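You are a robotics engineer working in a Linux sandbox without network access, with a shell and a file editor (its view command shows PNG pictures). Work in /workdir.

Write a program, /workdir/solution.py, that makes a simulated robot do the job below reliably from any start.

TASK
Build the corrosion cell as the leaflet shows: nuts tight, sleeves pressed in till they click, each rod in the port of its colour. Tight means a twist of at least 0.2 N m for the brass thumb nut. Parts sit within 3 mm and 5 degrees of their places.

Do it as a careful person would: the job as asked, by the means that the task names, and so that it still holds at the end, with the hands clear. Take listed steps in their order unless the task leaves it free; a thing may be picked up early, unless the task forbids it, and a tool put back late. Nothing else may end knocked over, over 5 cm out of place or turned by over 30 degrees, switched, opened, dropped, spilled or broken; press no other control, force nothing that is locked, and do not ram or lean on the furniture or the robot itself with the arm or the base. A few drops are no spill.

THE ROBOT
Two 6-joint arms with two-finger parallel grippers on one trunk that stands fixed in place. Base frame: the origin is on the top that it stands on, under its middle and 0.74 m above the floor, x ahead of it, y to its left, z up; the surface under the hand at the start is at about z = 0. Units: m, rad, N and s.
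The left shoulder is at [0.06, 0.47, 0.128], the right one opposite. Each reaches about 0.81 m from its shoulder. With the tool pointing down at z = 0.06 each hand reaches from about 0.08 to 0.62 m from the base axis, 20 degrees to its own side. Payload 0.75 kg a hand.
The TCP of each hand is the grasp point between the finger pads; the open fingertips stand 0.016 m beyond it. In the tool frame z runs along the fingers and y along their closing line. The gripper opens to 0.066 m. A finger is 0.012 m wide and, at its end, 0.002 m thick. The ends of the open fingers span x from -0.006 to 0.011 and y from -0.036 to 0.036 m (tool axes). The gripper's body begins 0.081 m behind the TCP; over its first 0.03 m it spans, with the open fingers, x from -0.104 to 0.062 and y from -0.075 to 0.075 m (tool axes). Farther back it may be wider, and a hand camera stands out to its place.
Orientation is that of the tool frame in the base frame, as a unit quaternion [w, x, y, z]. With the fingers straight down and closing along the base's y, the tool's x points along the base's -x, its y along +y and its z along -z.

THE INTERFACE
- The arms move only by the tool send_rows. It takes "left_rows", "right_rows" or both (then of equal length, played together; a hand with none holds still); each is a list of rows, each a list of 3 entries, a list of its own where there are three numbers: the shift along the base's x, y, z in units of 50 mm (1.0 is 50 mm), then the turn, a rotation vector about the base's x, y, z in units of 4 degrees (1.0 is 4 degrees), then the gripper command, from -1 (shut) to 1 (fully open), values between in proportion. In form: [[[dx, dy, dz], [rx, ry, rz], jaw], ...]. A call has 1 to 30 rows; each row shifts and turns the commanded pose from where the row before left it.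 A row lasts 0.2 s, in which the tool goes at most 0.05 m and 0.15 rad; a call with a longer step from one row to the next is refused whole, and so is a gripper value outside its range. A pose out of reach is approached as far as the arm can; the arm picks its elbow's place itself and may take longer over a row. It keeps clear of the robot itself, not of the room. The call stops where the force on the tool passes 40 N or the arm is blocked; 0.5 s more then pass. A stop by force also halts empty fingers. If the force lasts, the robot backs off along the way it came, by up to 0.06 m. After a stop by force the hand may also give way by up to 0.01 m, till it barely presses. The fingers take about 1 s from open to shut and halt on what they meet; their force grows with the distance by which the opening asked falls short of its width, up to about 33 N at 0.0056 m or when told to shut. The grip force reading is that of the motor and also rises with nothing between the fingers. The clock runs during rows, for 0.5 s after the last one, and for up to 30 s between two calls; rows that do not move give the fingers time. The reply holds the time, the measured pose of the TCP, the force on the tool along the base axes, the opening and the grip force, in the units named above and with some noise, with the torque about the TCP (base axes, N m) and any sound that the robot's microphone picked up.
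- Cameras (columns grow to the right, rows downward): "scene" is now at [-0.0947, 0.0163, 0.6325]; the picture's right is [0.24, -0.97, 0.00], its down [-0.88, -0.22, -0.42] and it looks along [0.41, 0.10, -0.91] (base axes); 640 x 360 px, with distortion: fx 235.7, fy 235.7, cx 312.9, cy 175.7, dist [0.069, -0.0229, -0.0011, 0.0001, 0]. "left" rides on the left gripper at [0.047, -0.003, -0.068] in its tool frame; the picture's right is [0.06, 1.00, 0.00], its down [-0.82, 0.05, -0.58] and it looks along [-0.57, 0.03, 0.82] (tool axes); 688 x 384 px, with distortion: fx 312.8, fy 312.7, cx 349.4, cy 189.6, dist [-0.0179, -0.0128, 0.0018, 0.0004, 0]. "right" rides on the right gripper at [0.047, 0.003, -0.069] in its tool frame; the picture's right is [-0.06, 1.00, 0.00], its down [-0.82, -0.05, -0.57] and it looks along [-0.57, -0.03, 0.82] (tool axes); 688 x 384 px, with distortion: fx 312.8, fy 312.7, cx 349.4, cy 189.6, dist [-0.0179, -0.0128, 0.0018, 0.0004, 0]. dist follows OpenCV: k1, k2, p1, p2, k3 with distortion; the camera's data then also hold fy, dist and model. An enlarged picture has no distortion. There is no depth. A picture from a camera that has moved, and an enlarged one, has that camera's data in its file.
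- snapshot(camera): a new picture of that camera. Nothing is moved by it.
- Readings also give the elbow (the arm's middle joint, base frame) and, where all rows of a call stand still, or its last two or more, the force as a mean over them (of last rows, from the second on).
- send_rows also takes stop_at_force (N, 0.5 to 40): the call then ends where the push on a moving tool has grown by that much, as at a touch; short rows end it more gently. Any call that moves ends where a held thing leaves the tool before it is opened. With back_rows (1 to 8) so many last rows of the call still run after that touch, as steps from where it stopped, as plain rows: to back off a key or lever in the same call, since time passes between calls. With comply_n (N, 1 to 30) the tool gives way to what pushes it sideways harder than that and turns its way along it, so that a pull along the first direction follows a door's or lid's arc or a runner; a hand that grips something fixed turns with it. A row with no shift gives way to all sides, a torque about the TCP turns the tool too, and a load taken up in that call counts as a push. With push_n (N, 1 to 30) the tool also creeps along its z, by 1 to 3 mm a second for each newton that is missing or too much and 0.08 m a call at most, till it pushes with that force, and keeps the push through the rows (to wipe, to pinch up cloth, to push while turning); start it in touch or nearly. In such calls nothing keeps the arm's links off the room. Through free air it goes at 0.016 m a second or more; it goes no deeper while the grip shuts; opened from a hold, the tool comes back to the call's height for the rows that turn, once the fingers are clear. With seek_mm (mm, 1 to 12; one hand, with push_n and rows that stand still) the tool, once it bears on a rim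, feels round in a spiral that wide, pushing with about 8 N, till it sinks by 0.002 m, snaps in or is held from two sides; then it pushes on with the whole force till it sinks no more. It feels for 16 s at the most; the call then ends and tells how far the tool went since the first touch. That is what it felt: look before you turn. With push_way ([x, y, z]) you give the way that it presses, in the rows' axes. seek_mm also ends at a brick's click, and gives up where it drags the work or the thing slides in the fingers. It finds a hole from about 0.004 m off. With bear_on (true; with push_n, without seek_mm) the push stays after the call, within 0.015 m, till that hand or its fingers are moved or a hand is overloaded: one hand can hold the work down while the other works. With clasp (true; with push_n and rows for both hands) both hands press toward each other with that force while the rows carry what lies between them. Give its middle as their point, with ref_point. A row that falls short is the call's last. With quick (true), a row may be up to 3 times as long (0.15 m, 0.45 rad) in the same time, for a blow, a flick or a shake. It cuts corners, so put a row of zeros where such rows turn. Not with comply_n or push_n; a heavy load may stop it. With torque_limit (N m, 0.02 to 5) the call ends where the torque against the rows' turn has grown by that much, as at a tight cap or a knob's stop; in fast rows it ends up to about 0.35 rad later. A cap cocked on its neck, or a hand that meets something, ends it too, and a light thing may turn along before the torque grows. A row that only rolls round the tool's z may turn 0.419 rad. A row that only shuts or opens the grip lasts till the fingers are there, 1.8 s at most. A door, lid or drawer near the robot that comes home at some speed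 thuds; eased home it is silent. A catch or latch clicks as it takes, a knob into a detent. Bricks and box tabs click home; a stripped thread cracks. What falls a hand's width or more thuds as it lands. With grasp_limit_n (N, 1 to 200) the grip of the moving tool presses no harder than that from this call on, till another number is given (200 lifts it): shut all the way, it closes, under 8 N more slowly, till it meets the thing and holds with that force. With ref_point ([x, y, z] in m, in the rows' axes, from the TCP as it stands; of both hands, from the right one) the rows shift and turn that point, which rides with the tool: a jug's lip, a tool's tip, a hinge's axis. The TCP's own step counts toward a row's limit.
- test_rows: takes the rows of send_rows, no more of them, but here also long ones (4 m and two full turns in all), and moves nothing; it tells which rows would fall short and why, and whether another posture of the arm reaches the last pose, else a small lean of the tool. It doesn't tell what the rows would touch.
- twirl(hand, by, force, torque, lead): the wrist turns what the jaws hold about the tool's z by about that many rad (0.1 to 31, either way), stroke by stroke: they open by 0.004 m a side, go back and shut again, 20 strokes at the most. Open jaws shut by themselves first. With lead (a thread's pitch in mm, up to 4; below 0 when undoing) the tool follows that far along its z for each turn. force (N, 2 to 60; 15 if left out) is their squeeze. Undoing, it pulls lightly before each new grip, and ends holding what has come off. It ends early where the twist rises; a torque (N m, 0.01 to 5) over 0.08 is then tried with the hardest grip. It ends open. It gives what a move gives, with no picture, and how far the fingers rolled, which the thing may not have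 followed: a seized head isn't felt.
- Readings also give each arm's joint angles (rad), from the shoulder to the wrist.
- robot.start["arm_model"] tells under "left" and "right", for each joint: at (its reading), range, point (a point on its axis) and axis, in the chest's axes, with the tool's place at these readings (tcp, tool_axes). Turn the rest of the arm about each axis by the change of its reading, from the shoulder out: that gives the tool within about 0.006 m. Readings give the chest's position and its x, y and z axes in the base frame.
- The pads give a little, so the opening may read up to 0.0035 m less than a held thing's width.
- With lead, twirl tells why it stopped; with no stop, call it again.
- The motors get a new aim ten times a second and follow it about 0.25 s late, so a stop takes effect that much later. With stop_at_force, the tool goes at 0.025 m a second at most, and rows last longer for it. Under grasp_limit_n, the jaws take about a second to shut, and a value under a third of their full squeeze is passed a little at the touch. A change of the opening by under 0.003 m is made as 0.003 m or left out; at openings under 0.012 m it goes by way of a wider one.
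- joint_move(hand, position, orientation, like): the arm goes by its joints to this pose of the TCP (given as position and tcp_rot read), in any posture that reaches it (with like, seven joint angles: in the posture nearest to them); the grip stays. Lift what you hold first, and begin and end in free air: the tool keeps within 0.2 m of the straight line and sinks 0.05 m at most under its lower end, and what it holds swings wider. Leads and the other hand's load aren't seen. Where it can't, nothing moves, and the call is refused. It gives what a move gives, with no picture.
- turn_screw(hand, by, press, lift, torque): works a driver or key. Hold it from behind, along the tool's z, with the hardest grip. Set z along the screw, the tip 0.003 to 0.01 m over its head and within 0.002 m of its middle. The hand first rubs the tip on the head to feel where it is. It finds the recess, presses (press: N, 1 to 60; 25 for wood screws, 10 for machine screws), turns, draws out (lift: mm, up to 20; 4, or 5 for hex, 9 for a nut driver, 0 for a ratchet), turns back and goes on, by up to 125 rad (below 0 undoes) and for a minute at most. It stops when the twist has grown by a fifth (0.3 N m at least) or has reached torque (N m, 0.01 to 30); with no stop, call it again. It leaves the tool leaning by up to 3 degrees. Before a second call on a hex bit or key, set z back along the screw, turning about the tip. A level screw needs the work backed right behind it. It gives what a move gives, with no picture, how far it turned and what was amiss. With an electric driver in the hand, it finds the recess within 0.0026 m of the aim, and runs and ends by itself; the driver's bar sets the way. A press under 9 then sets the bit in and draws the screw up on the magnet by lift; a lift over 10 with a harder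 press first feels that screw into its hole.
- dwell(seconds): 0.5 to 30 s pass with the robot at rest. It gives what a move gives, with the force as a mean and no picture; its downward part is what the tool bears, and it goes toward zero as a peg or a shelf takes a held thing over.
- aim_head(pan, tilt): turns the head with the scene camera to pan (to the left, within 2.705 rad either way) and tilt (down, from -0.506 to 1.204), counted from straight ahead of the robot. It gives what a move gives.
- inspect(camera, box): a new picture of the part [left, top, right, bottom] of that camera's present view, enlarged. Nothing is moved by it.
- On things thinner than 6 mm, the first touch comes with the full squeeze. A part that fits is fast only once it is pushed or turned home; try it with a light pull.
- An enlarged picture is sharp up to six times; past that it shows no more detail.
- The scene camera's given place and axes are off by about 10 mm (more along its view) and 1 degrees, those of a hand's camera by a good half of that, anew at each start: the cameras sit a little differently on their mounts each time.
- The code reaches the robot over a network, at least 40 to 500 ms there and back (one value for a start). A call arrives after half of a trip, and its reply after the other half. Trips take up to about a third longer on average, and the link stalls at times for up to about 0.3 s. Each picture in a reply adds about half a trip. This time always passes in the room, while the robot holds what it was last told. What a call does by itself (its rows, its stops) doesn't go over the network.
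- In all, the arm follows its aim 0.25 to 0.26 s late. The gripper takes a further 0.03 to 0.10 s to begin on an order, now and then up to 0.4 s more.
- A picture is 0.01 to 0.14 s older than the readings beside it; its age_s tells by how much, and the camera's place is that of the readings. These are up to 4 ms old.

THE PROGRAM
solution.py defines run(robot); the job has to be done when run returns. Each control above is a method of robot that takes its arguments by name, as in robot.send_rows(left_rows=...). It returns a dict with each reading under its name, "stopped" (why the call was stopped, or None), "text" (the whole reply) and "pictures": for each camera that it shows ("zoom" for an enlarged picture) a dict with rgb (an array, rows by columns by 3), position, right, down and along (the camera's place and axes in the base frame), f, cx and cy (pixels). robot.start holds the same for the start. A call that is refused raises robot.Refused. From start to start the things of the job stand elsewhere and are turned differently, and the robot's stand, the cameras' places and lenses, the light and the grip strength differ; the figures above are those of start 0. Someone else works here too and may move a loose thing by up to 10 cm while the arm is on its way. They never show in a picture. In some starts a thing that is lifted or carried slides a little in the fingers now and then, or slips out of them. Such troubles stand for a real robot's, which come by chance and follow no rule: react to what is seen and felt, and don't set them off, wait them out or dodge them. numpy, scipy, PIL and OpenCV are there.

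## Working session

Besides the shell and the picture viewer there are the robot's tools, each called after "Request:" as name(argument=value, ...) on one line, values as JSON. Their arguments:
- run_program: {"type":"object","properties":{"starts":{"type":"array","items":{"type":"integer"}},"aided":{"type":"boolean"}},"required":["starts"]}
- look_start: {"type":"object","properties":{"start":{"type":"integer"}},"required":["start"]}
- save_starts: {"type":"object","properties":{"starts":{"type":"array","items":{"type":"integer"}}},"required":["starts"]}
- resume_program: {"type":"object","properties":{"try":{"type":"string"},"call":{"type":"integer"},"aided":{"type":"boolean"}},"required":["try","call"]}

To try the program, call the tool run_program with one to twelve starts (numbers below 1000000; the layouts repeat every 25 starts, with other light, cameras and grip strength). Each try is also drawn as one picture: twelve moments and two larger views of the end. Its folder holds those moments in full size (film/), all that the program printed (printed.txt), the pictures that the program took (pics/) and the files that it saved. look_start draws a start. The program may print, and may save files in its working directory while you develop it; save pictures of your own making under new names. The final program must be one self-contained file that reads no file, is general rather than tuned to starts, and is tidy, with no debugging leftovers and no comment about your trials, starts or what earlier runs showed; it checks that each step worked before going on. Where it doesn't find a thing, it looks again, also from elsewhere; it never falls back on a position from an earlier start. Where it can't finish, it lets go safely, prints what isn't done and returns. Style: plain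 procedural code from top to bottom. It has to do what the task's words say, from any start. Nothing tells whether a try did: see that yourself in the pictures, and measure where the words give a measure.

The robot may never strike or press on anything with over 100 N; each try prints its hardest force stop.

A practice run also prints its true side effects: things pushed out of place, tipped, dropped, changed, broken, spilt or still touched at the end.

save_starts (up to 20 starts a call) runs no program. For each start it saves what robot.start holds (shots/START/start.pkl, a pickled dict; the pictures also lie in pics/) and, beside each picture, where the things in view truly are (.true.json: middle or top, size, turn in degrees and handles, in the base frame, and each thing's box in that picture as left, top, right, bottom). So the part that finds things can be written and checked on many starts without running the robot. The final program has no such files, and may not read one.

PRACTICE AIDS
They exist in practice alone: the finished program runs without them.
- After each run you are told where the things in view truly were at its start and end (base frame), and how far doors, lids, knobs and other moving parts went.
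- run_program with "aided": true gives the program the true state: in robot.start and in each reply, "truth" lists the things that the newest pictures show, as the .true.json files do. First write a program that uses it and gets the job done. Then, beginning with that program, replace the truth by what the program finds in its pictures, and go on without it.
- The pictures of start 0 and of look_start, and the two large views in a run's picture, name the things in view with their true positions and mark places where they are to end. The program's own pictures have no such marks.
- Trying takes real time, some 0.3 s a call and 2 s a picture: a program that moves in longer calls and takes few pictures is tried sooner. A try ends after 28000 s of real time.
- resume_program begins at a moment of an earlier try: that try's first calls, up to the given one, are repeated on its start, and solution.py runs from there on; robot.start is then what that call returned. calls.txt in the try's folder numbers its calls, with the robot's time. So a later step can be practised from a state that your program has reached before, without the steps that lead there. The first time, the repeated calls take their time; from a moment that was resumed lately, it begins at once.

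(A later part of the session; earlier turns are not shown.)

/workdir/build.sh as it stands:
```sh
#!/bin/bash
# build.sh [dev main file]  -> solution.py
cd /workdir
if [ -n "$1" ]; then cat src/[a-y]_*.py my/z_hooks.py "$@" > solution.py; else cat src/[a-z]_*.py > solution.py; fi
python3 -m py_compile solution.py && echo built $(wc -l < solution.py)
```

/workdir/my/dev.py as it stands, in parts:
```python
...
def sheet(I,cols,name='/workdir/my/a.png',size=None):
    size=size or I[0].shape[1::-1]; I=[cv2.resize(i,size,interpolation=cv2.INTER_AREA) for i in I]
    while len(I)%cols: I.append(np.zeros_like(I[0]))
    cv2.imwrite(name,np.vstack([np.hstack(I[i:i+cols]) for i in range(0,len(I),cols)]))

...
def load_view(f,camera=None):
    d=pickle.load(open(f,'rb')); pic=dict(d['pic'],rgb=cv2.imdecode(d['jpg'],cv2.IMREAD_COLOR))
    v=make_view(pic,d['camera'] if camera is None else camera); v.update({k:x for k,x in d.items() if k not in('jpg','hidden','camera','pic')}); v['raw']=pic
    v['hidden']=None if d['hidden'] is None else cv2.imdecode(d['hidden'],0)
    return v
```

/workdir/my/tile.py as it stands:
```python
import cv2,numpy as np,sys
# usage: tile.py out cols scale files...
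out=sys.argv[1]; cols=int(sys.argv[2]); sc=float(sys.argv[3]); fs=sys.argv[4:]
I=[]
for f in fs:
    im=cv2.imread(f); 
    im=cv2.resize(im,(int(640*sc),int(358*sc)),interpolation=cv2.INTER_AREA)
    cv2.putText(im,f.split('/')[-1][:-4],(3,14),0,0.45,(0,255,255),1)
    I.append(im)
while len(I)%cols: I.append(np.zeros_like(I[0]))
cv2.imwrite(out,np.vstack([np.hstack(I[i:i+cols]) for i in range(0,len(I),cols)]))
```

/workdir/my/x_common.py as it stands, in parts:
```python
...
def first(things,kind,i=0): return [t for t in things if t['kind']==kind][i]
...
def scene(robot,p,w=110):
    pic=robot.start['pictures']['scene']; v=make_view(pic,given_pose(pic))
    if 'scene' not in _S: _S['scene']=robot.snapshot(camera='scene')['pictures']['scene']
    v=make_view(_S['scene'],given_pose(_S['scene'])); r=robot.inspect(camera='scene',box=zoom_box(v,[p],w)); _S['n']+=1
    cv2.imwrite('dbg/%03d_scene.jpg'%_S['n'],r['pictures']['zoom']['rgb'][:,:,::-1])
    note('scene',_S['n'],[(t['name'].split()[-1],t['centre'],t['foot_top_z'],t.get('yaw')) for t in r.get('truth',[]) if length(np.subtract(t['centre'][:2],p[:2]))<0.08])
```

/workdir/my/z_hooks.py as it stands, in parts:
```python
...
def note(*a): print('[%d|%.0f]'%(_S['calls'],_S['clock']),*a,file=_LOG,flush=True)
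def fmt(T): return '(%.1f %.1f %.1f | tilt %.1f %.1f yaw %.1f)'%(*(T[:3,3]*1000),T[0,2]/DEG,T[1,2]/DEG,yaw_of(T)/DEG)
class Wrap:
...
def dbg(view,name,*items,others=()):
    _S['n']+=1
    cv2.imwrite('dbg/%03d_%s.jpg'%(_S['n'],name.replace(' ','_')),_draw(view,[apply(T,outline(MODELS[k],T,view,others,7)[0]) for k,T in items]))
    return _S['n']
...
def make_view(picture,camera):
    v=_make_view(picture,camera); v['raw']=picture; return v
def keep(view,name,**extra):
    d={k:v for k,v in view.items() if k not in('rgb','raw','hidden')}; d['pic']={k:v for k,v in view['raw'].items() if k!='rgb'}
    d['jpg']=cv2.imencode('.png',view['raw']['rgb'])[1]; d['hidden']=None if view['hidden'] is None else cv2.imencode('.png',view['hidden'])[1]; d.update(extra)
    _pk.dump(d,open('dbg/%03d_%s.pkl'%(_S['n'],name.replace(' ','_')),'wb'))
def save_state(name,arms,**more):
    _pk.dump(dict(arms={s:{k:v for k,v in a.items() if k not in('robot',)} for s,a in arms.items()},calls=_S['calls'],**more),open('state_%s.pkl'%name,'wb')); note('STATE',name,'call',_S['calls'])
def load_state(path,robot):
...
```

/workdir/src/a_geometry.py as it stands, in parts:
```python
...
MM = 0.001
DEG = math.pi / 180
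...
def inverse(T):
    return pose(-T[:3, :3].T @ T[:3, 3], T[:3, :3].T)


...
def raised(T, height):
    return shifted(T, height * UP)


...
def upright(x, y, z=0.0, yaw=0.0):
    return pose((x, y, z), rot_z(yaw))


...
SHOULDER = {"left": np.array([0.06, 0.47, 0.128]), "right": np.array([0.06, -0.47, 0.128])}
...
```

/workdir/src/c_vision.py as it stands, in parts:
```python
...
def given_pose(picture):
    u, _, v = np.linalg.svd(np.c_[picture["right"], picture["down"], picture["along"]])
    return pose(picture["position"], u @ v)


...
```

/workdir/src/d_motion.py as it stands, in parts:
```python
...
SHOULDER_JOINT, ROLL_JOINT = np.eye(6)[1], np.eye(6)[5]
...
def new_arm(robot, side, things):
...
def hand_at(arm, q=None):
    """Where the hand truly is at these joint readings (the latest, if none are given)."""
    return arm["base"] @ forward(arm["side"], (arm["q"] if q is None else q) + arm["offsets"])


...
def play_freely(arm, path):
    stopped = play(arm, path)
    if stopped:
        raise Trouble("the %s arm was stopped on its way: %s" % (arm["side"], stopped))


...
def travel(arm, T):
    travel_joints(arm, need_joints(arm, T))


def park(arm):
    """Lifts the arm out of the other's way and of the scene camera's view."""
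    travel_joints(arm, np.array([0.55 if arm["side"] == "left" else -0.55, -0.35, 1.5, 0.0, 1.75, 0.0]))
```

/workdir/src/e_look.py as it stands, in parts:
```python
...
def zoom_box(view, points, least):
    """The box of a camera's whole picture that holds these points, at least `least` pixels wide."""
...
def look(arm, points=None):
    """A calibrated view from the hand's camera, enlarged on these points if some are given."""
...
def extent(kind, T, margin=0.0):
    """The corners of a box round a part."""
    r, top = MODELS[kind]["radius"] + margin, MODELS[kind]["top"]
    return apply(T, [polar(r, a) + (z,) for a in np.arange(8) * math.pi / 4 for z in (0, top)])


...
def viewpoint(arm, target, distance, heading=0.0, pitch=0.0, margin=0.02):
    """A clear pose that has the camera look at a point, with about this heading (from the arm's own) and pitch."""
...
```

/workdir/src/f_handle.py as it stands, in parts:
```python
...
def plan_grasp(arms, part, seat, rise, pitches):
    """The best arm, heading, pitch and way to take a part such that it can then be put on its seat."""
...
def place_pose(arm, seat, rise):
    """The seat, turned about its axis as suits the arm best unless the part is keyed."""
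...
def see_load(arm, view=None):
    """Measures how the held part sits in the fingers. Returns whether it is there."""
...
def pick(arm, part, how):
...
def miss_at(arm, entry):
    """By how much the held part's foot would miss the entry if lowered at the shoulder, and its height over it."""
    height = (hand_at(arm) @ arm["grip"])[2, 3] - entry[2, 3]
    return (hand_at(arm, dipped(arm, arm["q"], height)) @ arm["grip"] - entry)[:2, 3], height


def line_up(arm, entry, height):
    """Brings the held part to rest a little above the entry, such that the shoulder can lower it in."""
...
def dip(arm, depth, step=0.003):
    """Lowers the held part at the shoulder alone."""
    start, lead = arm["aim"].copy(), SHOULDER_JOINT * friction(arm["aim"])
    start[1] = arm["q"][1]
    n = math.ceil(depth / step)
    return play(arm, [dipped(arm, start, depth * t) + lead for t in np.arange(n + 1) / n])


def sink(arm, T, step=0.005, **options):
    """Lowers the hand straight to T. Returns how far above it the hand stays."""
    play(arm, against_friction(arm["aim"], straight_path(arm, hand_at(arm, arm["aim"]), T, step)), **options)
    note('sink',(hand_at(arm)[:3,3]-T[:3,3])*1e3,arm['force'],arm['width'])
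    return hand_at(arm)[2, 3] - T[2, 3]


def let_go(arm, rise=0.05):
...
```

```bash
cd /workdir
cat > my/x15.py <<'EOF'
exec(open('/workdir/my/x_common.py').read())
def run(robot):
    robot=Wrap(robot); d=load_state('/workdir/runs/024_start13/state_sleevein.pkl',robot); arms=d['arms']; L,R=arms['left'],arms['right']; things=L['things']
    stand=first(things,'stand'); lid=first(things,'lid'); sl=first(things,'sleeve',2); sl['pose']=d['S']
    rod=[t for t in things if t.get('colour')=='blue'][0]
    S=raised(upright(*d['S'][:3,3]),0.023-0.089); rise=0.089+0.005
    c,arm,how=plan_grasp([R],rod,S,rise,[15*DEG]); note('plan',c,np.array(how)*57.3)
    pick(R,rod,how); S=place_pose(R,S,rise); travel(R,raised(S,rise+0.01)@inverse(R['grip'])); see_load(R)
    entry=raised(S,0.089); S0=upright(*S[:3,3])
    def st(w=''): note('at',w,fmt(inverse(S0)@hand_at(R)@R['grip']),'lag',(R['q']-R['aim'])*1e3,R['force'],R['width'])
    line_up(R,entry,0.005); st()
    scene(robot,entry[:3,3]+(0,0,0.03),110)
    travel(L,viewpoint(L,entry[:3,3]+(0,0,0.03),0.24,0,0.6)); T=hand_at(R)@R['grip']
    v=look(L,np.vstack([extent('rod',T),extent('lid',lid['pose'])])); dbg(v,'help',('rod',T),('lid',lid['pose'])); keep(v,'help',T=T,lid=lid['pose'])
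    v=look(L,extent('sleeve',entry,0.01)); dbg(v,'help',('rod',T),('sleeve',sl['pose'])); keep(v,'help',T=T,lid=lid['pose'])
    save_state('rodover',arms,S=S)
EOF
./build.sh my/x15.py
```

```text
built 1136
```

Request:
resume_program(try="runs/024_start13", call=194, aided=true)

```text
start 13: the program ran to its end; ended at 425 s after 24 calls; force stops 0; side effects: tc reference is still touched; picture: runs/025_start13/film.png
truly, at the start (base frame, m): cell stand middle [0.33, 0.0, 0.06], turned -90.0 degrees; glass jar middle [0.15, 0.142, 0.041], turned -61.0 degrees; orange rim gasket middle [0.391, 0.158, 0.006], turned -80.0 degrees; white cell lid middle [0.369, 0.351, 0.014], turned -45.0 degrees; green specimen rod middle [0.413, -0.28, 0.077], turned -82.0 degrees; purple gas tube middle [0.426, -0.371, 0.068], turned -82.0 degrees; red graphite rod middle [0.393, -0.143, 0.068], turned -82.0 degrees; red graphite rod middle [0.419, -0.325, 0.068], turned -82.0 degrees; blue reference electrode middle [0.406, -0.234, 0.068], turned -82.0 degrees; yellow temperature probe middle [0.4, -0.189, 0.068], turned -82.0 degrees; brass thumb nut middle [0.453, 0.028, 0.008], turned -74.0 degrees; brass thumb nut middle [0.568, -0.234, 0.008], turned -37.0 degrees; brass thumb nut middle [0.305, -0.174, 0.008], turned 173.0 degrees; black port sleeve middle [0.155, -0.004, 0.012], turned 126.0 degrees; black port sleeve middle [0.276, -0.385, 0.012], turned 156.0 degrees; black port sleeve middle [0.276, -0.29, 0.012], turned 116.0 degrees
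truly, at the end (base frame, m): cell stand middle [0.33, 0.0, 0.06], turned -90.0 degrees; glass jar middle [0.33, 0.0, 0.05], turned -10.0 degrees; white cell lid middle [0.331, 0.0, 0.108], turned -90.0 degrees; green specimen rod middle [0.413, -0.28, 0.077], turned -82.0 degrees; purple gas tube middle [0.426, -0.371, 0.068], turned -82.0 degrees; red graphite rod middle [0.393, -0.143, 0.068], turned -82.0 degrees; red graphite rod middle [0.419, -0.325, 0.068], turned -82.0 degrees; blue reference electrode middle [0.305, -0.021, 0.185], turned 50.0 degrees; yellow temperature probe middle [0.4, -0.189, 0.068], turned -82.0 degrees; brass thumb nut middle [0.568, -0.234, 0.008], turned -37.0 degrees; brass thumb nut middle [0.305, -0.174, 0.008], turned 173.0 degrees; black port sleeve middle [0.155, -0.004, 0.012], turned 126.0 degrees; black port sleeve middle [0.276, -0.385, 0.012], turned 156.0 degrees; black port sleeve middle [0.304, -0.019, 0.107], turned 129.0 degrees; black port sleeve middle [0.31, -0.116, 0.012], turned -157.0 degrees; black port sleeve middle [0.107, -0.32, 0.012], turned 12.0 degrees
```

```bash
cd /workdir && cut -c1-220 runs/025_start13/log.txt; tail -5 runs/025_start13/printed.txt | cut -c1-200; python3 my/tile.py my/a.png 3 0.8 runs/025_start13/dbg/*.jpg
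```

```text
[194|0] plan 2.188852026649821 [285.02  15.    57.3 ]
[197|386] measure rod 1 (408.1 -237.7 7.7 | tilt -0.1 -0.4 yaw 8.0) 0.96 was (406.0 -234.0 6.0 | tilt 0.0 0.0 yaw 8.0)
[199|391] at grasp (-0.3 -0.5 -0.5 | tilt 0.0 0.0 yaw -0.1)
[200|391] measure rod 2 (408.1 -237.6 7.2 | tilt -0.0 -0.6 yaw 8.0) 0.74 was (408.1 -237.7 7.7 | tilt -0.1 -0.4 yaw 8.0)
[200|391] settled (-0.1 0.2 0.3 | tilt 0.0 -0.1 yaw -0.2)
[201|393] closed 0.0147 30.8 (0.2 -0.7 -0.5 | tilt 0.2 -0.1 yaw -0.3)
[203|396] load rod 3 0.83 [ 0.42 -0.84 -1.19 -0.11 -1.35  0.  ] (407.5 -239.1 62.7 | tilt -0.5 0.4 yaw 7.9)
[205|404] load rod 4 0.79 [ 0.13 -0.01 -0.1   0.01 -0.11  0.  ] (312.0 -24.5 135.0 | tilt -0.5 0.1 yaw 140.1)
[207|407] load rod 5 0.84 [-0.02  0.02  0.   -0.02 -0.01  0.  ] (309.1 -24.1 122.0 | tilt 0.0 -0.2 yaw 140.2)
[207|407] line_up [ 0.11 -1.03] 3.5 [-2.63  5.2  -4.35  2.76  6.59 -5.2 ]
[209|410] line_up [0.53 0.11] 1.4 [-0.74  2.49  7.72 -0.28 -7.76  1.73]
[211|414] line_up [0.47 0.04] 6.1 [ 0.42 -1.86 -0.24 -1.93 -0.66 -0.45]
[211|414] at  (0.5 0.1 95.1 | tilt -0.4 -0.6 yaw 140.0) lag [ 0.42 -1.86 -0.24 -1.93 -0.66 -0.45] [1.6 3.5 0.8] 0.0147
[213|414] scene 6 [('stand', [0.33, 0.0, 0.06], [0.0, 0.12], -90.0), ('jar', [0.33, 0.0, 0.05], [0.009, 0.091], -10.0), ('lid', [0.331, 0.0, 0.108], [0.094, 0.122], -90.0), ('electrode', [0.305, -0.02, 0.185], [0.123, 0.
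[215|422]    > joint_move {'hand': 'left'} F [2.6, -3.2, 4.7] w 0.0375 | 
[218|424] STATE rodover call 218
```

View /workdir/my/a.png

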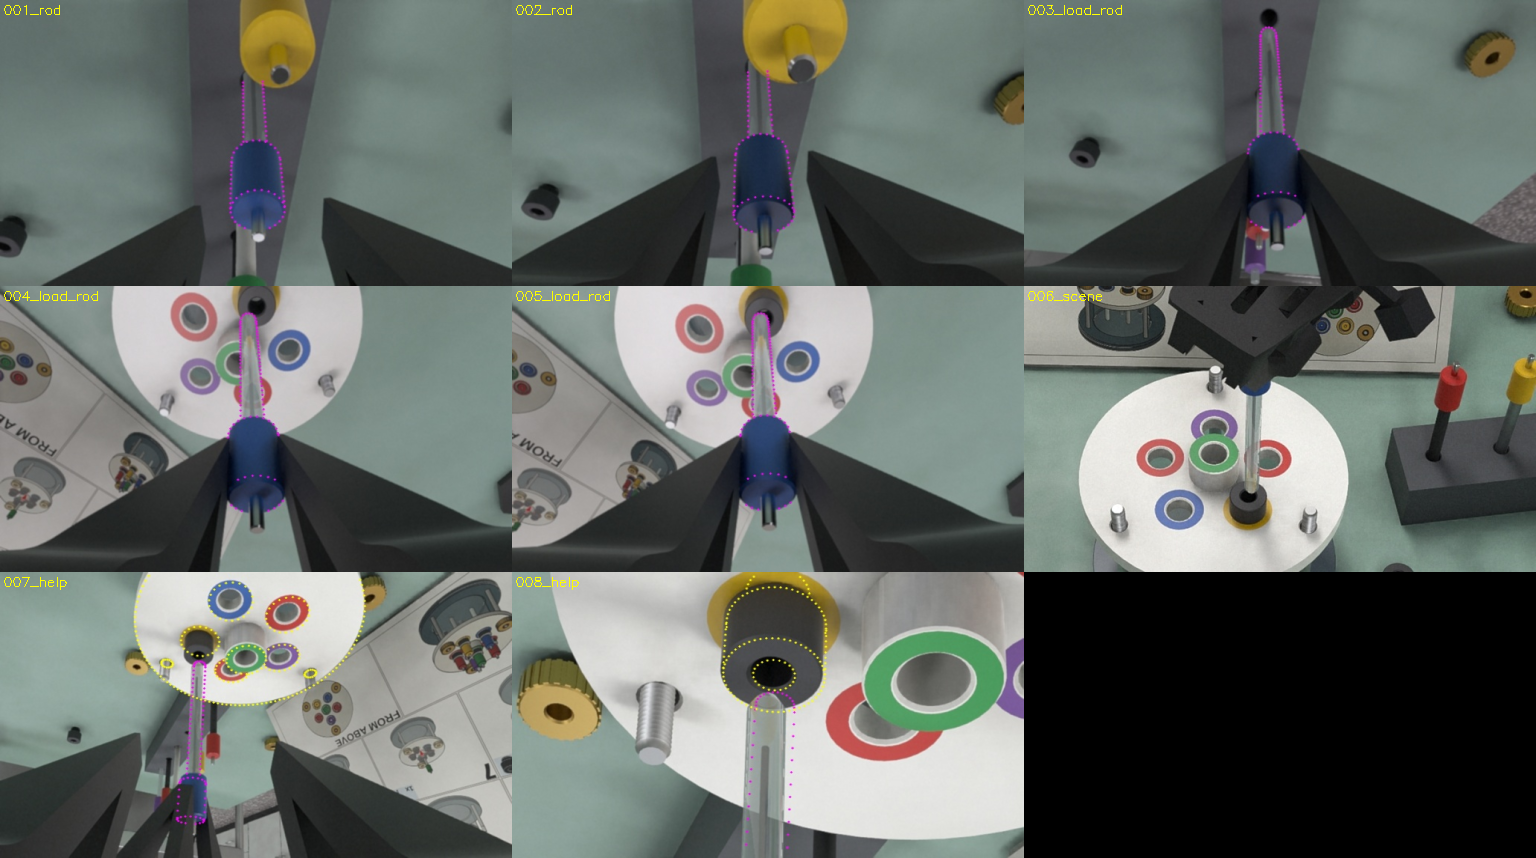

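```bash
cd /workdir && cat > my/x16.py <<'EOF'
exec(open('/workdir/my/x_common.py').read())
def tr(robot):
    t=robot.snapshot(camera='scene')['truth']
    return [(x['name'].split()[-1],x['centre'][:2],x['foot_top_z']) for x in t if x['name'].split()[-1] in('stand','electrode')]
def run(robot):
    robot=Wrap(robot); d=load_state('/workdir/runs/025_start13/state_rodover.pkl',robot); arms=d['arms']; L,R=arms['left'],arms['right']; things=L['things']
    S=d['S']; entry=raised(S,0.089); S0=upright(*S[:3,3]); lid=first(things,'lid'); rod=R['load']
    def st(w=''):
        note('at',w,fmt(inverse(S0)@hand_at(R)@R['grip']),'lag',(R['q']-R['aim'])*1e3,R['force'],R['width'],tr(robot))
        T=hand_at(R)@R['grip']; v=look(L,np.vstack([extent('rod',T),extent('sleeve',entry)])); dbg(v,'help',('rod',T))
    dip(R,miss_at(R,entry)[1]+0.012); st(); see_load(R)
    T=S@inverse(R['grip'])
    for h in (60,40,20,5,0,-5,-10):
        sink(R,raised(T,h*MM)); st(h)
    let_go(R); scene(robot,S[:3,3]+(0,0,0.1),110); note(tr(robot)); save_state('rodin',arms,S=S)
    # a look at the other rods' tips
    for c in ('green','red','yellow','purple'):
        rod=[t for t in things if t.get('colour')==c][0]
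        c,arm,how=plan_grasp([R],rod,rod['pose'],0.05,[0]); pick(R,rod,how)
        T=hand_at(R)@R['grip']; v=look(R,extent('sleeve',T,0.005)); dbg(v,'tip',(rod['kind'],T)); scene(robot,T[:3,3]+(0,0,0.02),107)
        line_up(R,raised(rod['pose'],0.036),0.005); dip(R,0.015); sink(R,rod['pose']@inverse(R['grip'])); let_go(R)
EOF
./build.sh my/x16.py
```

```text
built 1141
```

Request:
resume_program(try="runs/025_start13", call=218, aided=true)

```text
start 13: the program ran to its end; ended at 629 s after 130 calls; force stops 0; side effects: none; picture: runs/026_start13/film.png
truly, at the start (base frame, m): cell stand middle [0.33, 0.0, 0.06], turned -90.0 degrees; glass jar middle [0.15, 0.142, 0.041], turned -61.0 degrees; orange rim gasket middle [0.391, 0.158, 0.006], turned -80.0 degrees; white cell lid middle [0.369, 0.351, 0.014], turned -45.0 degrees; green specimen rod middle [0.413, -0.28, 0.077], turned -82.0 degrees; purple gas tube middle [0.426, -0.371, 0.068], turned -82.0 degrees; red graphite rod middle [0.393, -0.143, 0.068], turned -82.0 degrees; red graphite rod middle [0.419, -0.325, 0.068], turned -82.0 degrees; blue reference electrode middle [0.406, -0.234, 0.068], turned -82.0 degrees; yellow temperature probe middle [0.4, -0.189, 0.068], turned -82.0 degrees; brass thumb nut middle [0.453, 0.028, 0.008], turned -74.0 degrees; brass thumb nut middle [0.568, -0.234, 0.008], turned -37.0 degrees; brass thumb nut middle [0.305, -0.174, 0.008], turned 173.0 degrees; black port sleeve middle [0.155, -0.004, 0.012], turned 126.0 degrees; black port sleeve middle [0.276, -0.385, 0.012], turned 156.0 degrees; black port sleeve middle [0.276, -0.29, 0.012], turned 116.0 degrees
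truly, at the end (base frame, m): cell stand middle [0.33, 0.0, 0.06], turned -90.0 degrees; glass jar middle [0.33, 0.0, 0.05], turned -10.0 degrees; white cell lid middle [0.33, 0.0, 0.108], turned -90.0 degrees; green specimen rod middle [0.413, -0.28, 0.077], turned -81.0 degrees; purple gas tube middle [0.427, -0.372, 0.068], turned -82.0 degrees; red graphite rod middle [0.393, -0.144, 0.068], turned -82.0 degrees; red graphite rod middle [0.42, -0.325, 0.068], turned -82.0 degrees; blue reference electrode middle [0.304, -0.019, 0.092], turned 50.0 degrees; yellow temperature probe middle [0.399, -0.19, 0.068], turned -82.0 degrees; brass thumb nut middle [0.568, -0.234, 0.008], turned -37.0 degrees; brass thumb nut middle [0.305, -0.174, 0.008], turned 173.0 degrees; black port sleeve middle [0.155, -0.004, 0.012], turned 126.0 degrees; black port sleeve middle [0.276, -0.385, 0.012], turned 156.0 degrees; black port sleeve middle [0.303, -0.02, 0.107], turned 129.0 degrees; black port sleeve middle [0.31, -0.116, 0.012], turned -157.0 degrees; black port sleeve middle [0.107, -0.32, 0.012], turned 12.0 degrees
```

```bash
cd /workdir && cut -c1-250 runs/026_start13/log.txt | grep -v "scene\|measure\|settled\|at grasp"; tail -5 runs/026_start13/printed.txt | cut -c1-200; ls runs/026_start13/dbg/*.jpg | wc -l
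```

```text
[220|428] at  (-2.2 0.3 74.7 | tilt 0.8 1.2 yaw 140.1) lag [  2.59 -15.65   7.38   2.26  -5.41   1.3 ] [-4.7 -9.3 -3.8] 0.0147 [('stand', [0.33, 0.0], [0.0, 0.12]), ('electrode', [0.305, -0.017], [0.104, 0.228])]
[222|428] load rod 2 0.81 [ 0.66  0.01 -0.81  0.01 -2.9   0.  ] (309.7 -19.3 105.0 | tilt -0.7 -1.2 yaw 140.1)
[223|431] sink [-0.44 -0.12  3.76] [-1.6 -2.4 -3.3] 0.0147
[224|431] at 60 (0.5 1.2 63.7 | tilt -0.5 -0.7 yaw 140.0) lag [  1.33 -12.     8.33  -1.83 -10.46   1.9 ] [-1.6 -2.4 -3.3] 0.0147 [('stand', [0.33, 0.0], [0.0, 0.12]), ('electrode', [0.305, -0.018], [0.092, 0.216])]
[226|435] sink [-0.78 -0.65  2.81] [1.7 1.7 0.6] 0.0147
[227|435] at 40 (-0.2 0.1 42.8 | tilt -0.3 -0.4 yaw 140.1) lag [  1.33 -10.03   7.53  -1.58  -5.52   0.41] [1.7 1.7 0.6] 0.0147 [('stand', [0.33, 0.0], [0.0, 0.12]), ('electrode', [0.304, -0.019], [0.071, 0.195])]
[229|439] sink [-1.25 -1.36  0.3 ] [ 0.5  1.2 -1. ] 0.0147
[230|439] at 20 (-1.1 -1.4 20.3 | tilt -0.1 0.0 yaw 140.1) lag [ 1.33 -7.15 10.38 -1.24 -3.59 -1.05] [ 0.5  1.2 -1. ] 0.0147 [('stand', [0.33, 0.0], [0.0, 0.12]), ('electrode', [0.304, -0.019], [0.048, 0.172])]
[232|442] sink [-1.3  -1.34  0.57] [-2.8 -5.1 -3.1] 0.0147
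[233|442] at 5 (-1.3 -1.7 5.6 | tilt 0.0 0.2 yaw 140.1) lag [ 1.33 -5.    5.72 -0.93  1.96 -0.61] [-2.8 -5.1 -3.1] 0.0147 [('stand', [0.33, 0.0], [0.0, 0.12]), ('electrode', [0.304, -0.019], [0.034, 0.158])]
[235|445] sink [-1.19 -1.11  2.94] [-1.3 -2.   0.8] 0.0147
[236|445] at 0 (-1.1 -1.1 2.9 | tilt -0.1 0.0 yaw 140.1) lag [ 1.33 -7.38  1.93 -0.82  5.07 -0.97] [-1.3 -2.   0.8] 0.0147 [('stand', [0.33, 0.0], [0.0, 0.12]), ('electrode', [0.304, -0.02], [0.031, 0.155])]
[238|448] sink [-1.32 -1.29  7.95] [-2.1 -3.5  5.6] 0.0147
[239|448] at -5 (-0.8 -0.6 2.9 | tilt -0.3 -0.4 yaw 140.1) lag [  1.33 -16.16   0.06  -0.7    8.05  -1.34] [-2.1 -3.5  5.6] 0.0147 [('stand', [0.33, 0.0], [0.0, 0.12]), ('electrode', [0.304, -0.019], [0.031, 0.155])]
[241|452] sink [-1.74 -1.43 13.28] [-4.4 -8.5  3.9] 0.0147
[242|452] at -10 (-0.9 0.3 3.3 | tilt -0.4 -0.9 yaw 140.2) lag [  1.33 -26.74   0.11   0.96   9.37  -1.7 ] [-4.4 -8.5  3.9] 0.0147 [('stand', [0.33, 0.0], [0.0, 0.12]), ('electrode', [0.304, -0.019], [0.031, 0.155])]
[249|458] [('stand', [0.33, 0.0], [0.0, 0.12]), ('electrode', [0.304, -0.019], [0.031, 0.154])]
[249|458] STATE rodin call 249
[256|473] closed 0.0147 31.0 (-0.7 -1.7 0.3 | tilt -0.0 -0.2 yaw -0.2)
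[258|476] load long rod 13 0.89 [ 0.45 -1.52 -0.57 -0.69 -0.85  0.  ] (414.9 -283.8 63.1 | tilt 0.6 -0.7 yaw 8.1)
[262|481] load long rod 16 0.87 [-0.12 -0.05  0.2   0.03  0.58 -0.  ] (416.4 -286.3 45.2 | tilt -0.4 0.6 yaw 8.1)
[262|481] line_up [ 1.61 -0.69] 2.3 [-1.63  9.74 -4.51  0.94 -0.26 -3.15]
[264|484] line_up [1.28 1.82] 5.6 [ 3.54  2.27 -5.07 -1.38 -1.26  7.01]
[266|487] line_up [-0.3   0.84] 6.3 [-0.4  -1.65 -2.28  3.24  1.76 -1.86]
[268|490] line_up [-0.15 -0.23] 6.1 [ 0.57 -4.47  2.22 -1.1  -1.32 -1.12]
[270|495] sink [-0.89 -0.56  3.24] [-1.2 -2.1  0.4] 0.0147
[282|516] closed 0.0147 31.6 (0.3 -0.7 0.1 | tilt -0.1 0.1 yaw -0.1)
[284|518] load rod 19 0.88 [ 0.66 -0.69 -0.95 -0.56 -0.6  -0.  ] (396.0 -147.9 61.6 | tilt 0.6 -0.4 yaw 8.2)
[288|523] load rod 22 0.87 [-0.37 -0.06  0.45 -0.06  0.9   0.  ] (395.9 -150.8 47.2 | tilt 0.1 1.2 yaw 7.8)
[288|523] line_up [-1.12 -2.1 ] 4.9 [-1.17  5.2  -8.93  2.18 12.79  1.26]
[290|526] line_up [-0.6  -0.48] 6.2 [ 1.24 -5.26  4.21 -1.68 -1.43  2.06]
[292|529] line_up [0.32 0.91] 2.3 [ 1.15  5.59  0.28 -0.34 -3.03  1.02]
[294|533] line_up [0.47 1.18] 6.0 [  1.38   8.23 -16.16  -0.4   11.22   1.17]
[296|536] line_up [-0.48  0.24] 3.1 [ 1.13  3.85  0.44 -0.07  0.16  1.91]
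[298|541] sink [-1.71 -0.37  0.91] [-3.4 -4.3 -2.2] 0.0147
[308|558] closed 0.0147 31.1 (-0.4 -0.0 -0.2 | tilt -0.1 -0.1 yaw -0.2)
[310|560] load rod 25 0.77 [ 1.17 -0.04 -0.71 -0.27 -1.17 -0.  ] (401.7 -194.5 64.1 | tilt 0.1 -0.9 yaw 8.0)
[314|565] load rod 28 0.72 [ 0.05 -0.   -0.11 -0.02  0.02  0.  ] (403.9 -195.4 45.6 | tilt 0.0 0.1 yaw 8.1)
[314|565] line_up [ 1.06 -0.7 ] 2.5 [-4.83 11.03 -7.65  3.13  5.75 -7.16]
[316|568] line_up [ 1.13 -0.13] 6.6 [-1.82 -2.59 -1.48 -0.07 -1.14 -0.67]
[318|572] line_up [ 1.65 -0.2 ] 6.5 [-1.24 -4.27  1.29 -2.19 -4.95  2.37]
[320|575] line_up [-1.19 -0.53] 2.1 [ 1.2   3.56  4.62 -0.57 -0.37  1.24]
[322|578] line_up [-0.23  0.25] 2.1 [-0.83  6.    0.86  2.28 -0.76 -1.95]
[324|583] sink [-0.14  0.46  0.83] [3.6 3.9 0.5] 0.0147
[337|611] closed 0.0147 31.0 (-0.2 0.7 -0.1 | tilt -0.0 0.2 yaw 0.3)
[339|614] load rod 31 0.87 [ 0.9   0.61 -0.83  0.3  -1.19  0.01] (428.2 -375.3 62.0 | tilt 0.0 0.4 yaw 7.8)
[343|618] load rod 34 0.89 [-0.39 -0.    0.56 -0.01  1.    0.  ] (427.8 -374.2 49.3 | tilt -0.6 -2.1 yaw 8.2)
[343|618] line_up [-0.05  0.22] 6.0 [-4.51 -2.57 -1.61  1.79  1.95 -8.84]
[345|624] sink [-1.09 -1.83  3.93] [-3.  -1.   2.2] 0.0147
34
```

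```bash
cd /workdir && D=runs/026_start13/dbg; python3 my/tile.py my/a.png 4 0.62 $D/001_help.jpg $D/009_help.jpg $D/010_scene.jpg $D/013*.jpg $D/*_tip.jpg $D/015_scene.jpg $D/021_scene.jpg $D/027_scene.jpg $D/033_scene.jpg
```

```text
(no output)
```

View /workdir/my/a.png

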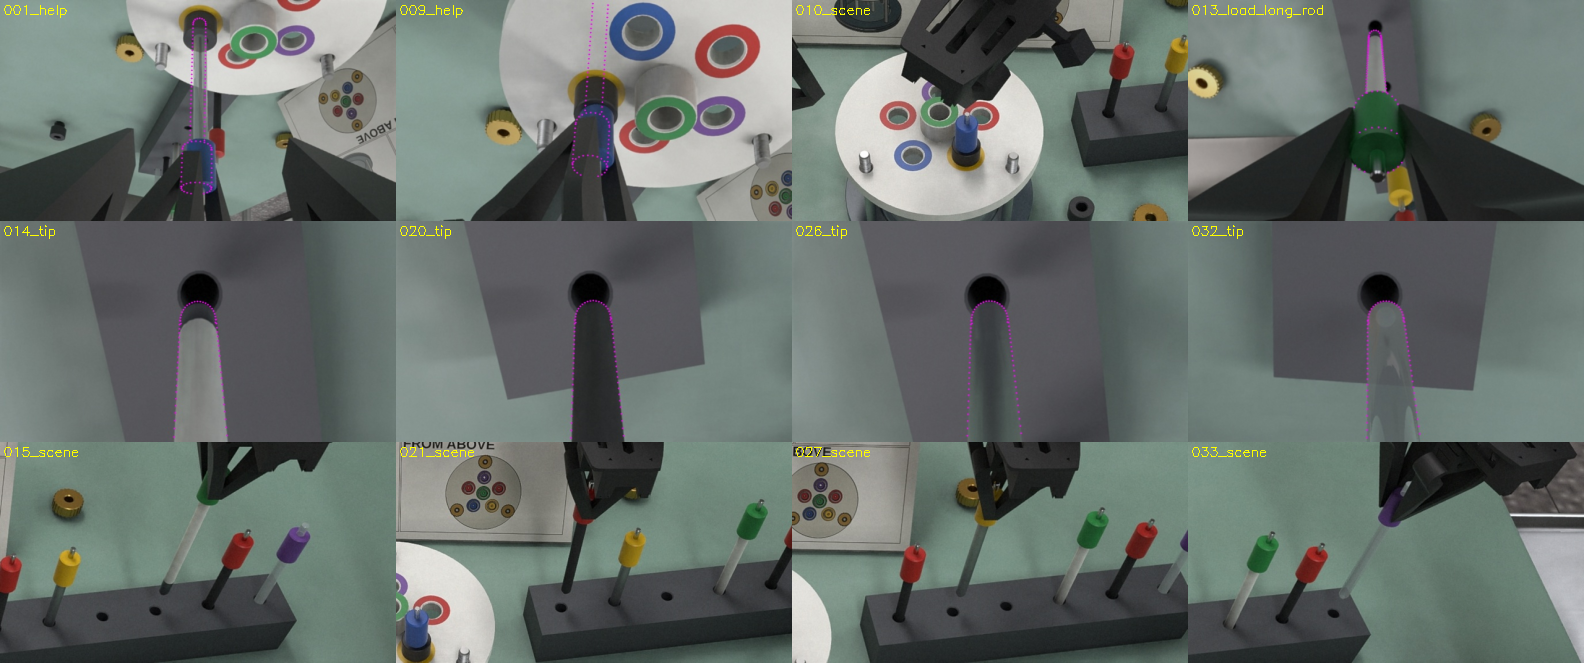

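```bash
cd /workdir && cat > my/t10.py <<'EOF'
exec(open('/workdir/my/dev.py').read())
v=load_view('runs/025_start13/dbg/008_help.pkl'); im=v['raw']['rgb'][:,:,::-1]
I=[cv2.resize(im[100:240,270:410],None,fx=3,fy=3,interpolation=cv2.INTER_CUBIC)]
for n,(x,y) in (('015',(265,240)),('021',(278,232)),('027',(275,240)),('033',(255,240))):
    im=cv2.imread('runs/026_start13/dbg/%s_scene.jpg'%n); I.append(cv2.resize((255*(im[y-35:y+35,x-35:x+35]/255)**0.6).astype(np.uint8),None,fx=6,fy=6,interpolation=cv2.INTER_CUBIC))
sheet(I[:4],4)
EOF
python3 my/t10.py
```

```text
(no output)
```

View /workdir/my/a.png

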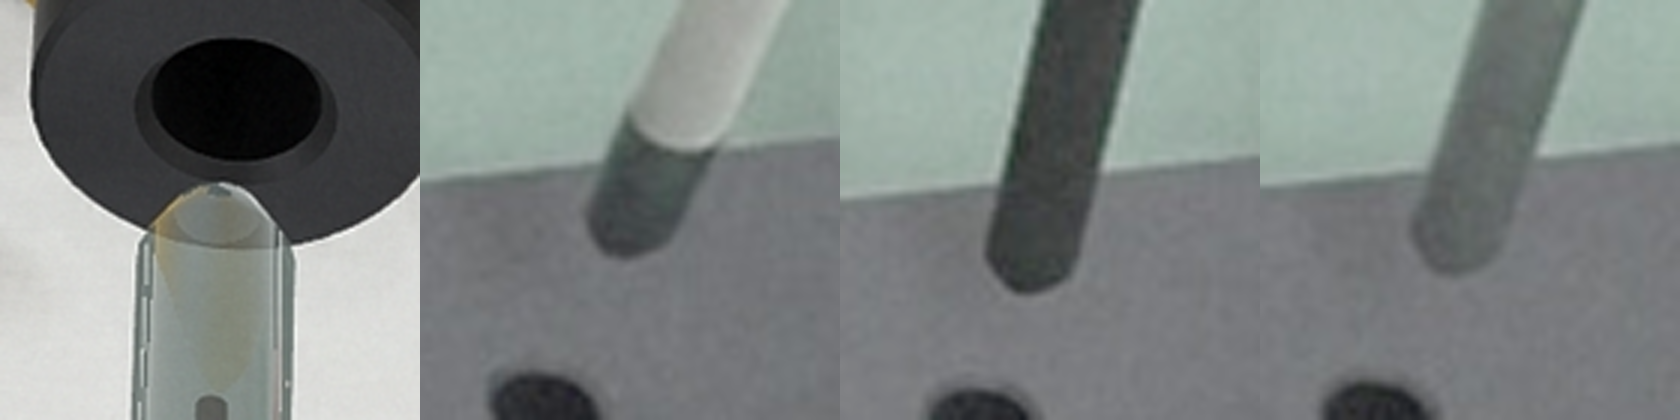

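```bash
cd /workdir
cat > my/x17.py <<'EOF'
def run(robot):
    robot=Wrap(robot); arms={s:new_arm(robot,s,[]) for s in SHOULDER}
    t0=robot.start.get('truth'); first=robot.start['pictures']['scene']
    for a in arms.values():
        play_freely(a,[a['aim']-SHOULDER_JOINT*0.1*k for k in (1,2,3)]); park(a)
    robot.aim_head(pan=0,tilt=1.0); r=robot.snapshot(camera='scene'); P=[r['pictures']['scene']]; tr=[t0,r['truth']]
    for y in (20,100,180):
        for x in (75,235,395):
            r=robot.inspect(camera='scene',box=[x,y,x+176,y+99]); P.append(r['pictures']['zoom']); tr.append(r['truth'])
    for p in P: p['rgb']=cv2.imencode('.png',p['rgb'])[1]
    _pk.dump((P,tr),open('survey.pkl','wb'))
EOF
./build.sh my/x17.py; python3 - <<'EOF'
import cv2,glob,numpy as np
I=[cv2.resize(cv2.imread(glob.glob('/workdir/shots/%d/pics/*scene.png'%s)[0]),(400,225),interpolation=cv2.INTER_AREA) for s in range(20)]
cv2.imwrite('/workdir/my/a.png',np.vstack([np.hstack(I[i:i+4]) for i in range(0,20,4)]))
EOF
```

```text
built 1131
```

View /workdir/my/a.png

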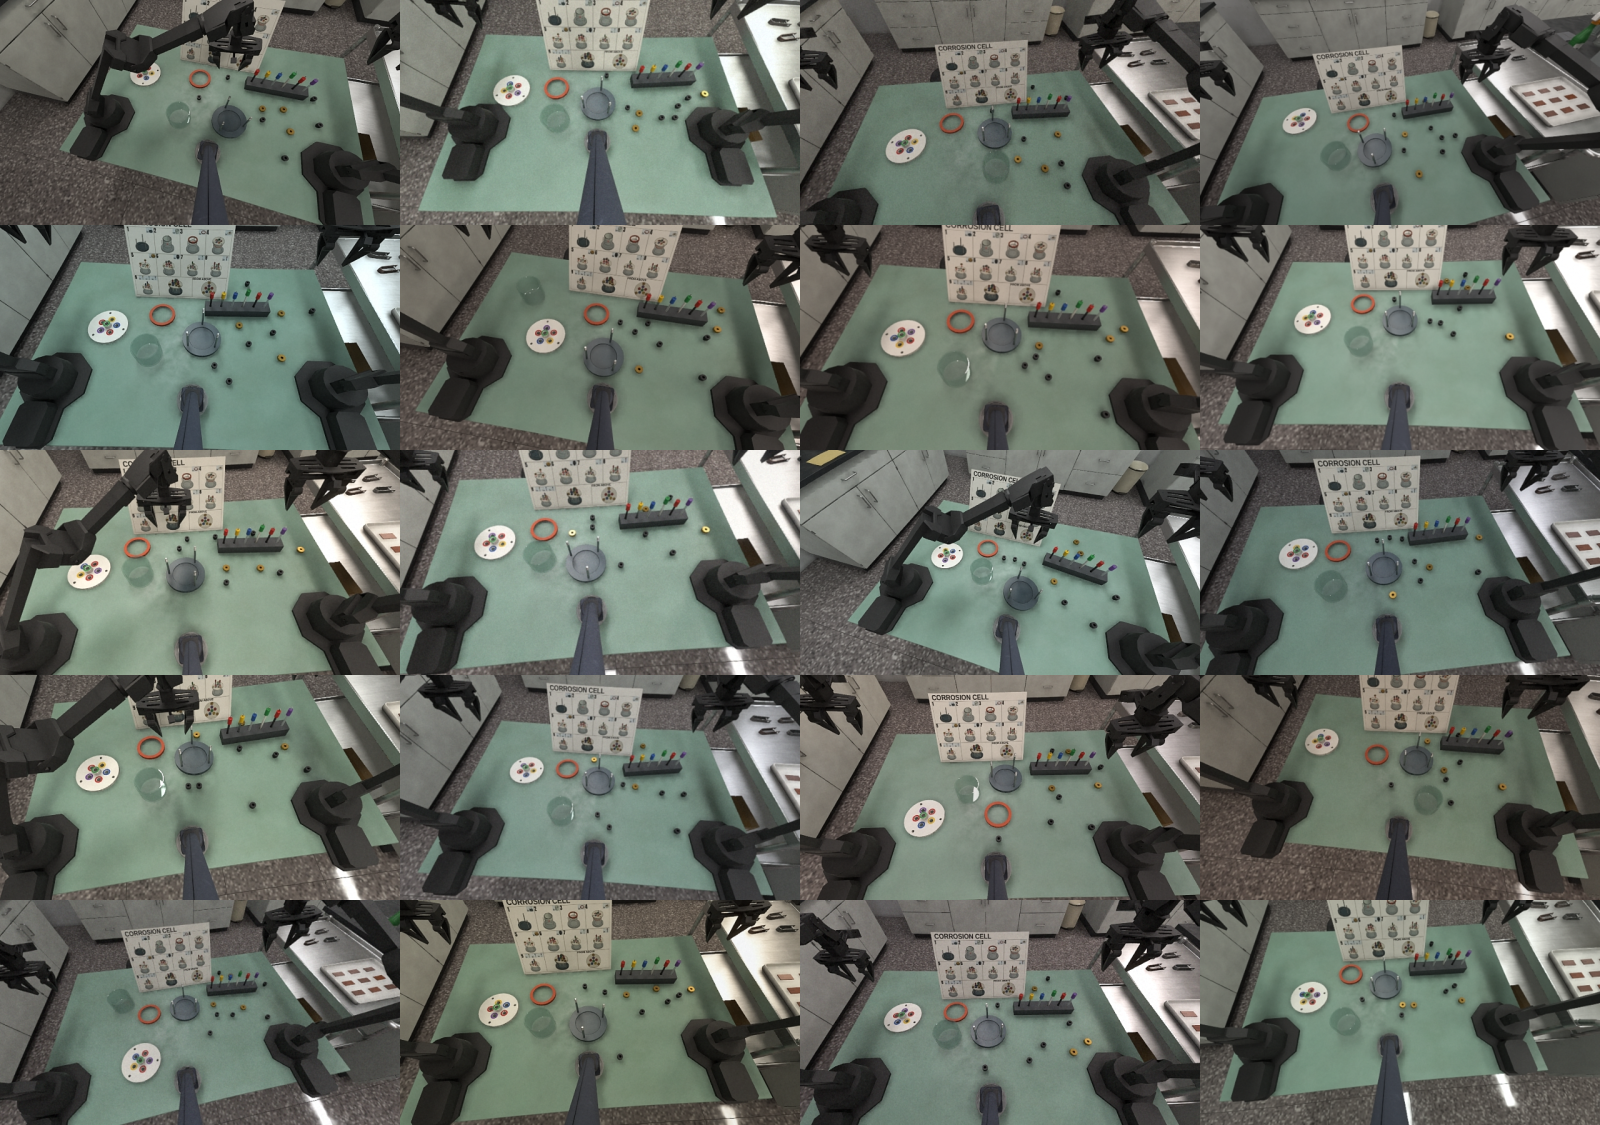

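```bash
cd /workdir && cat > my/x17.py <<'EOF'
def run(robot):
    robot=Wrap(robot); arms={s:new_arm(robot,s,[]) for s in SHOULDER}
    t0=robot.start.get('truth')
    for a in arms.values():
        if hand_at(a)[2,3]<0.3: play_freely(a,[a['aim']-SHOULDER_JOINT*0.1*k for k in (1,2,3)])
        park(a)
    robot.aim_head(pan=0,tilt=1.0); r=robot.snapshot(camera='scene'); P=[r['pictures']['scene']]; tr=[t0,r['truth']]
    whole=make_view(P[0],given_pose(P[0]))
    for x0,x1 in ((-0.03,0.2),(0.2,0.44),(0.44,0.68)):
        for y0,y1 in ((-0.6,-0.2),(-0.2,0.2),(0.2,0.62)):
            box=zoom_box(whole,[(x,y,0) for x in (x0,x1) for y in (y0,y1)],107); note(box)
            r=robot.inspect(camera='scene',box=box); P.append(r['pictures']['zoom']); tr.append(r['truth'])
    for p in P: p['rgb']=cv2.imencode('.png',p['rgb'])[1]
    _pk.dump((P,tr),open('survey.pkl','wb'))
EOF
./build.sh my/x17.py
```

```text
built 1134
```

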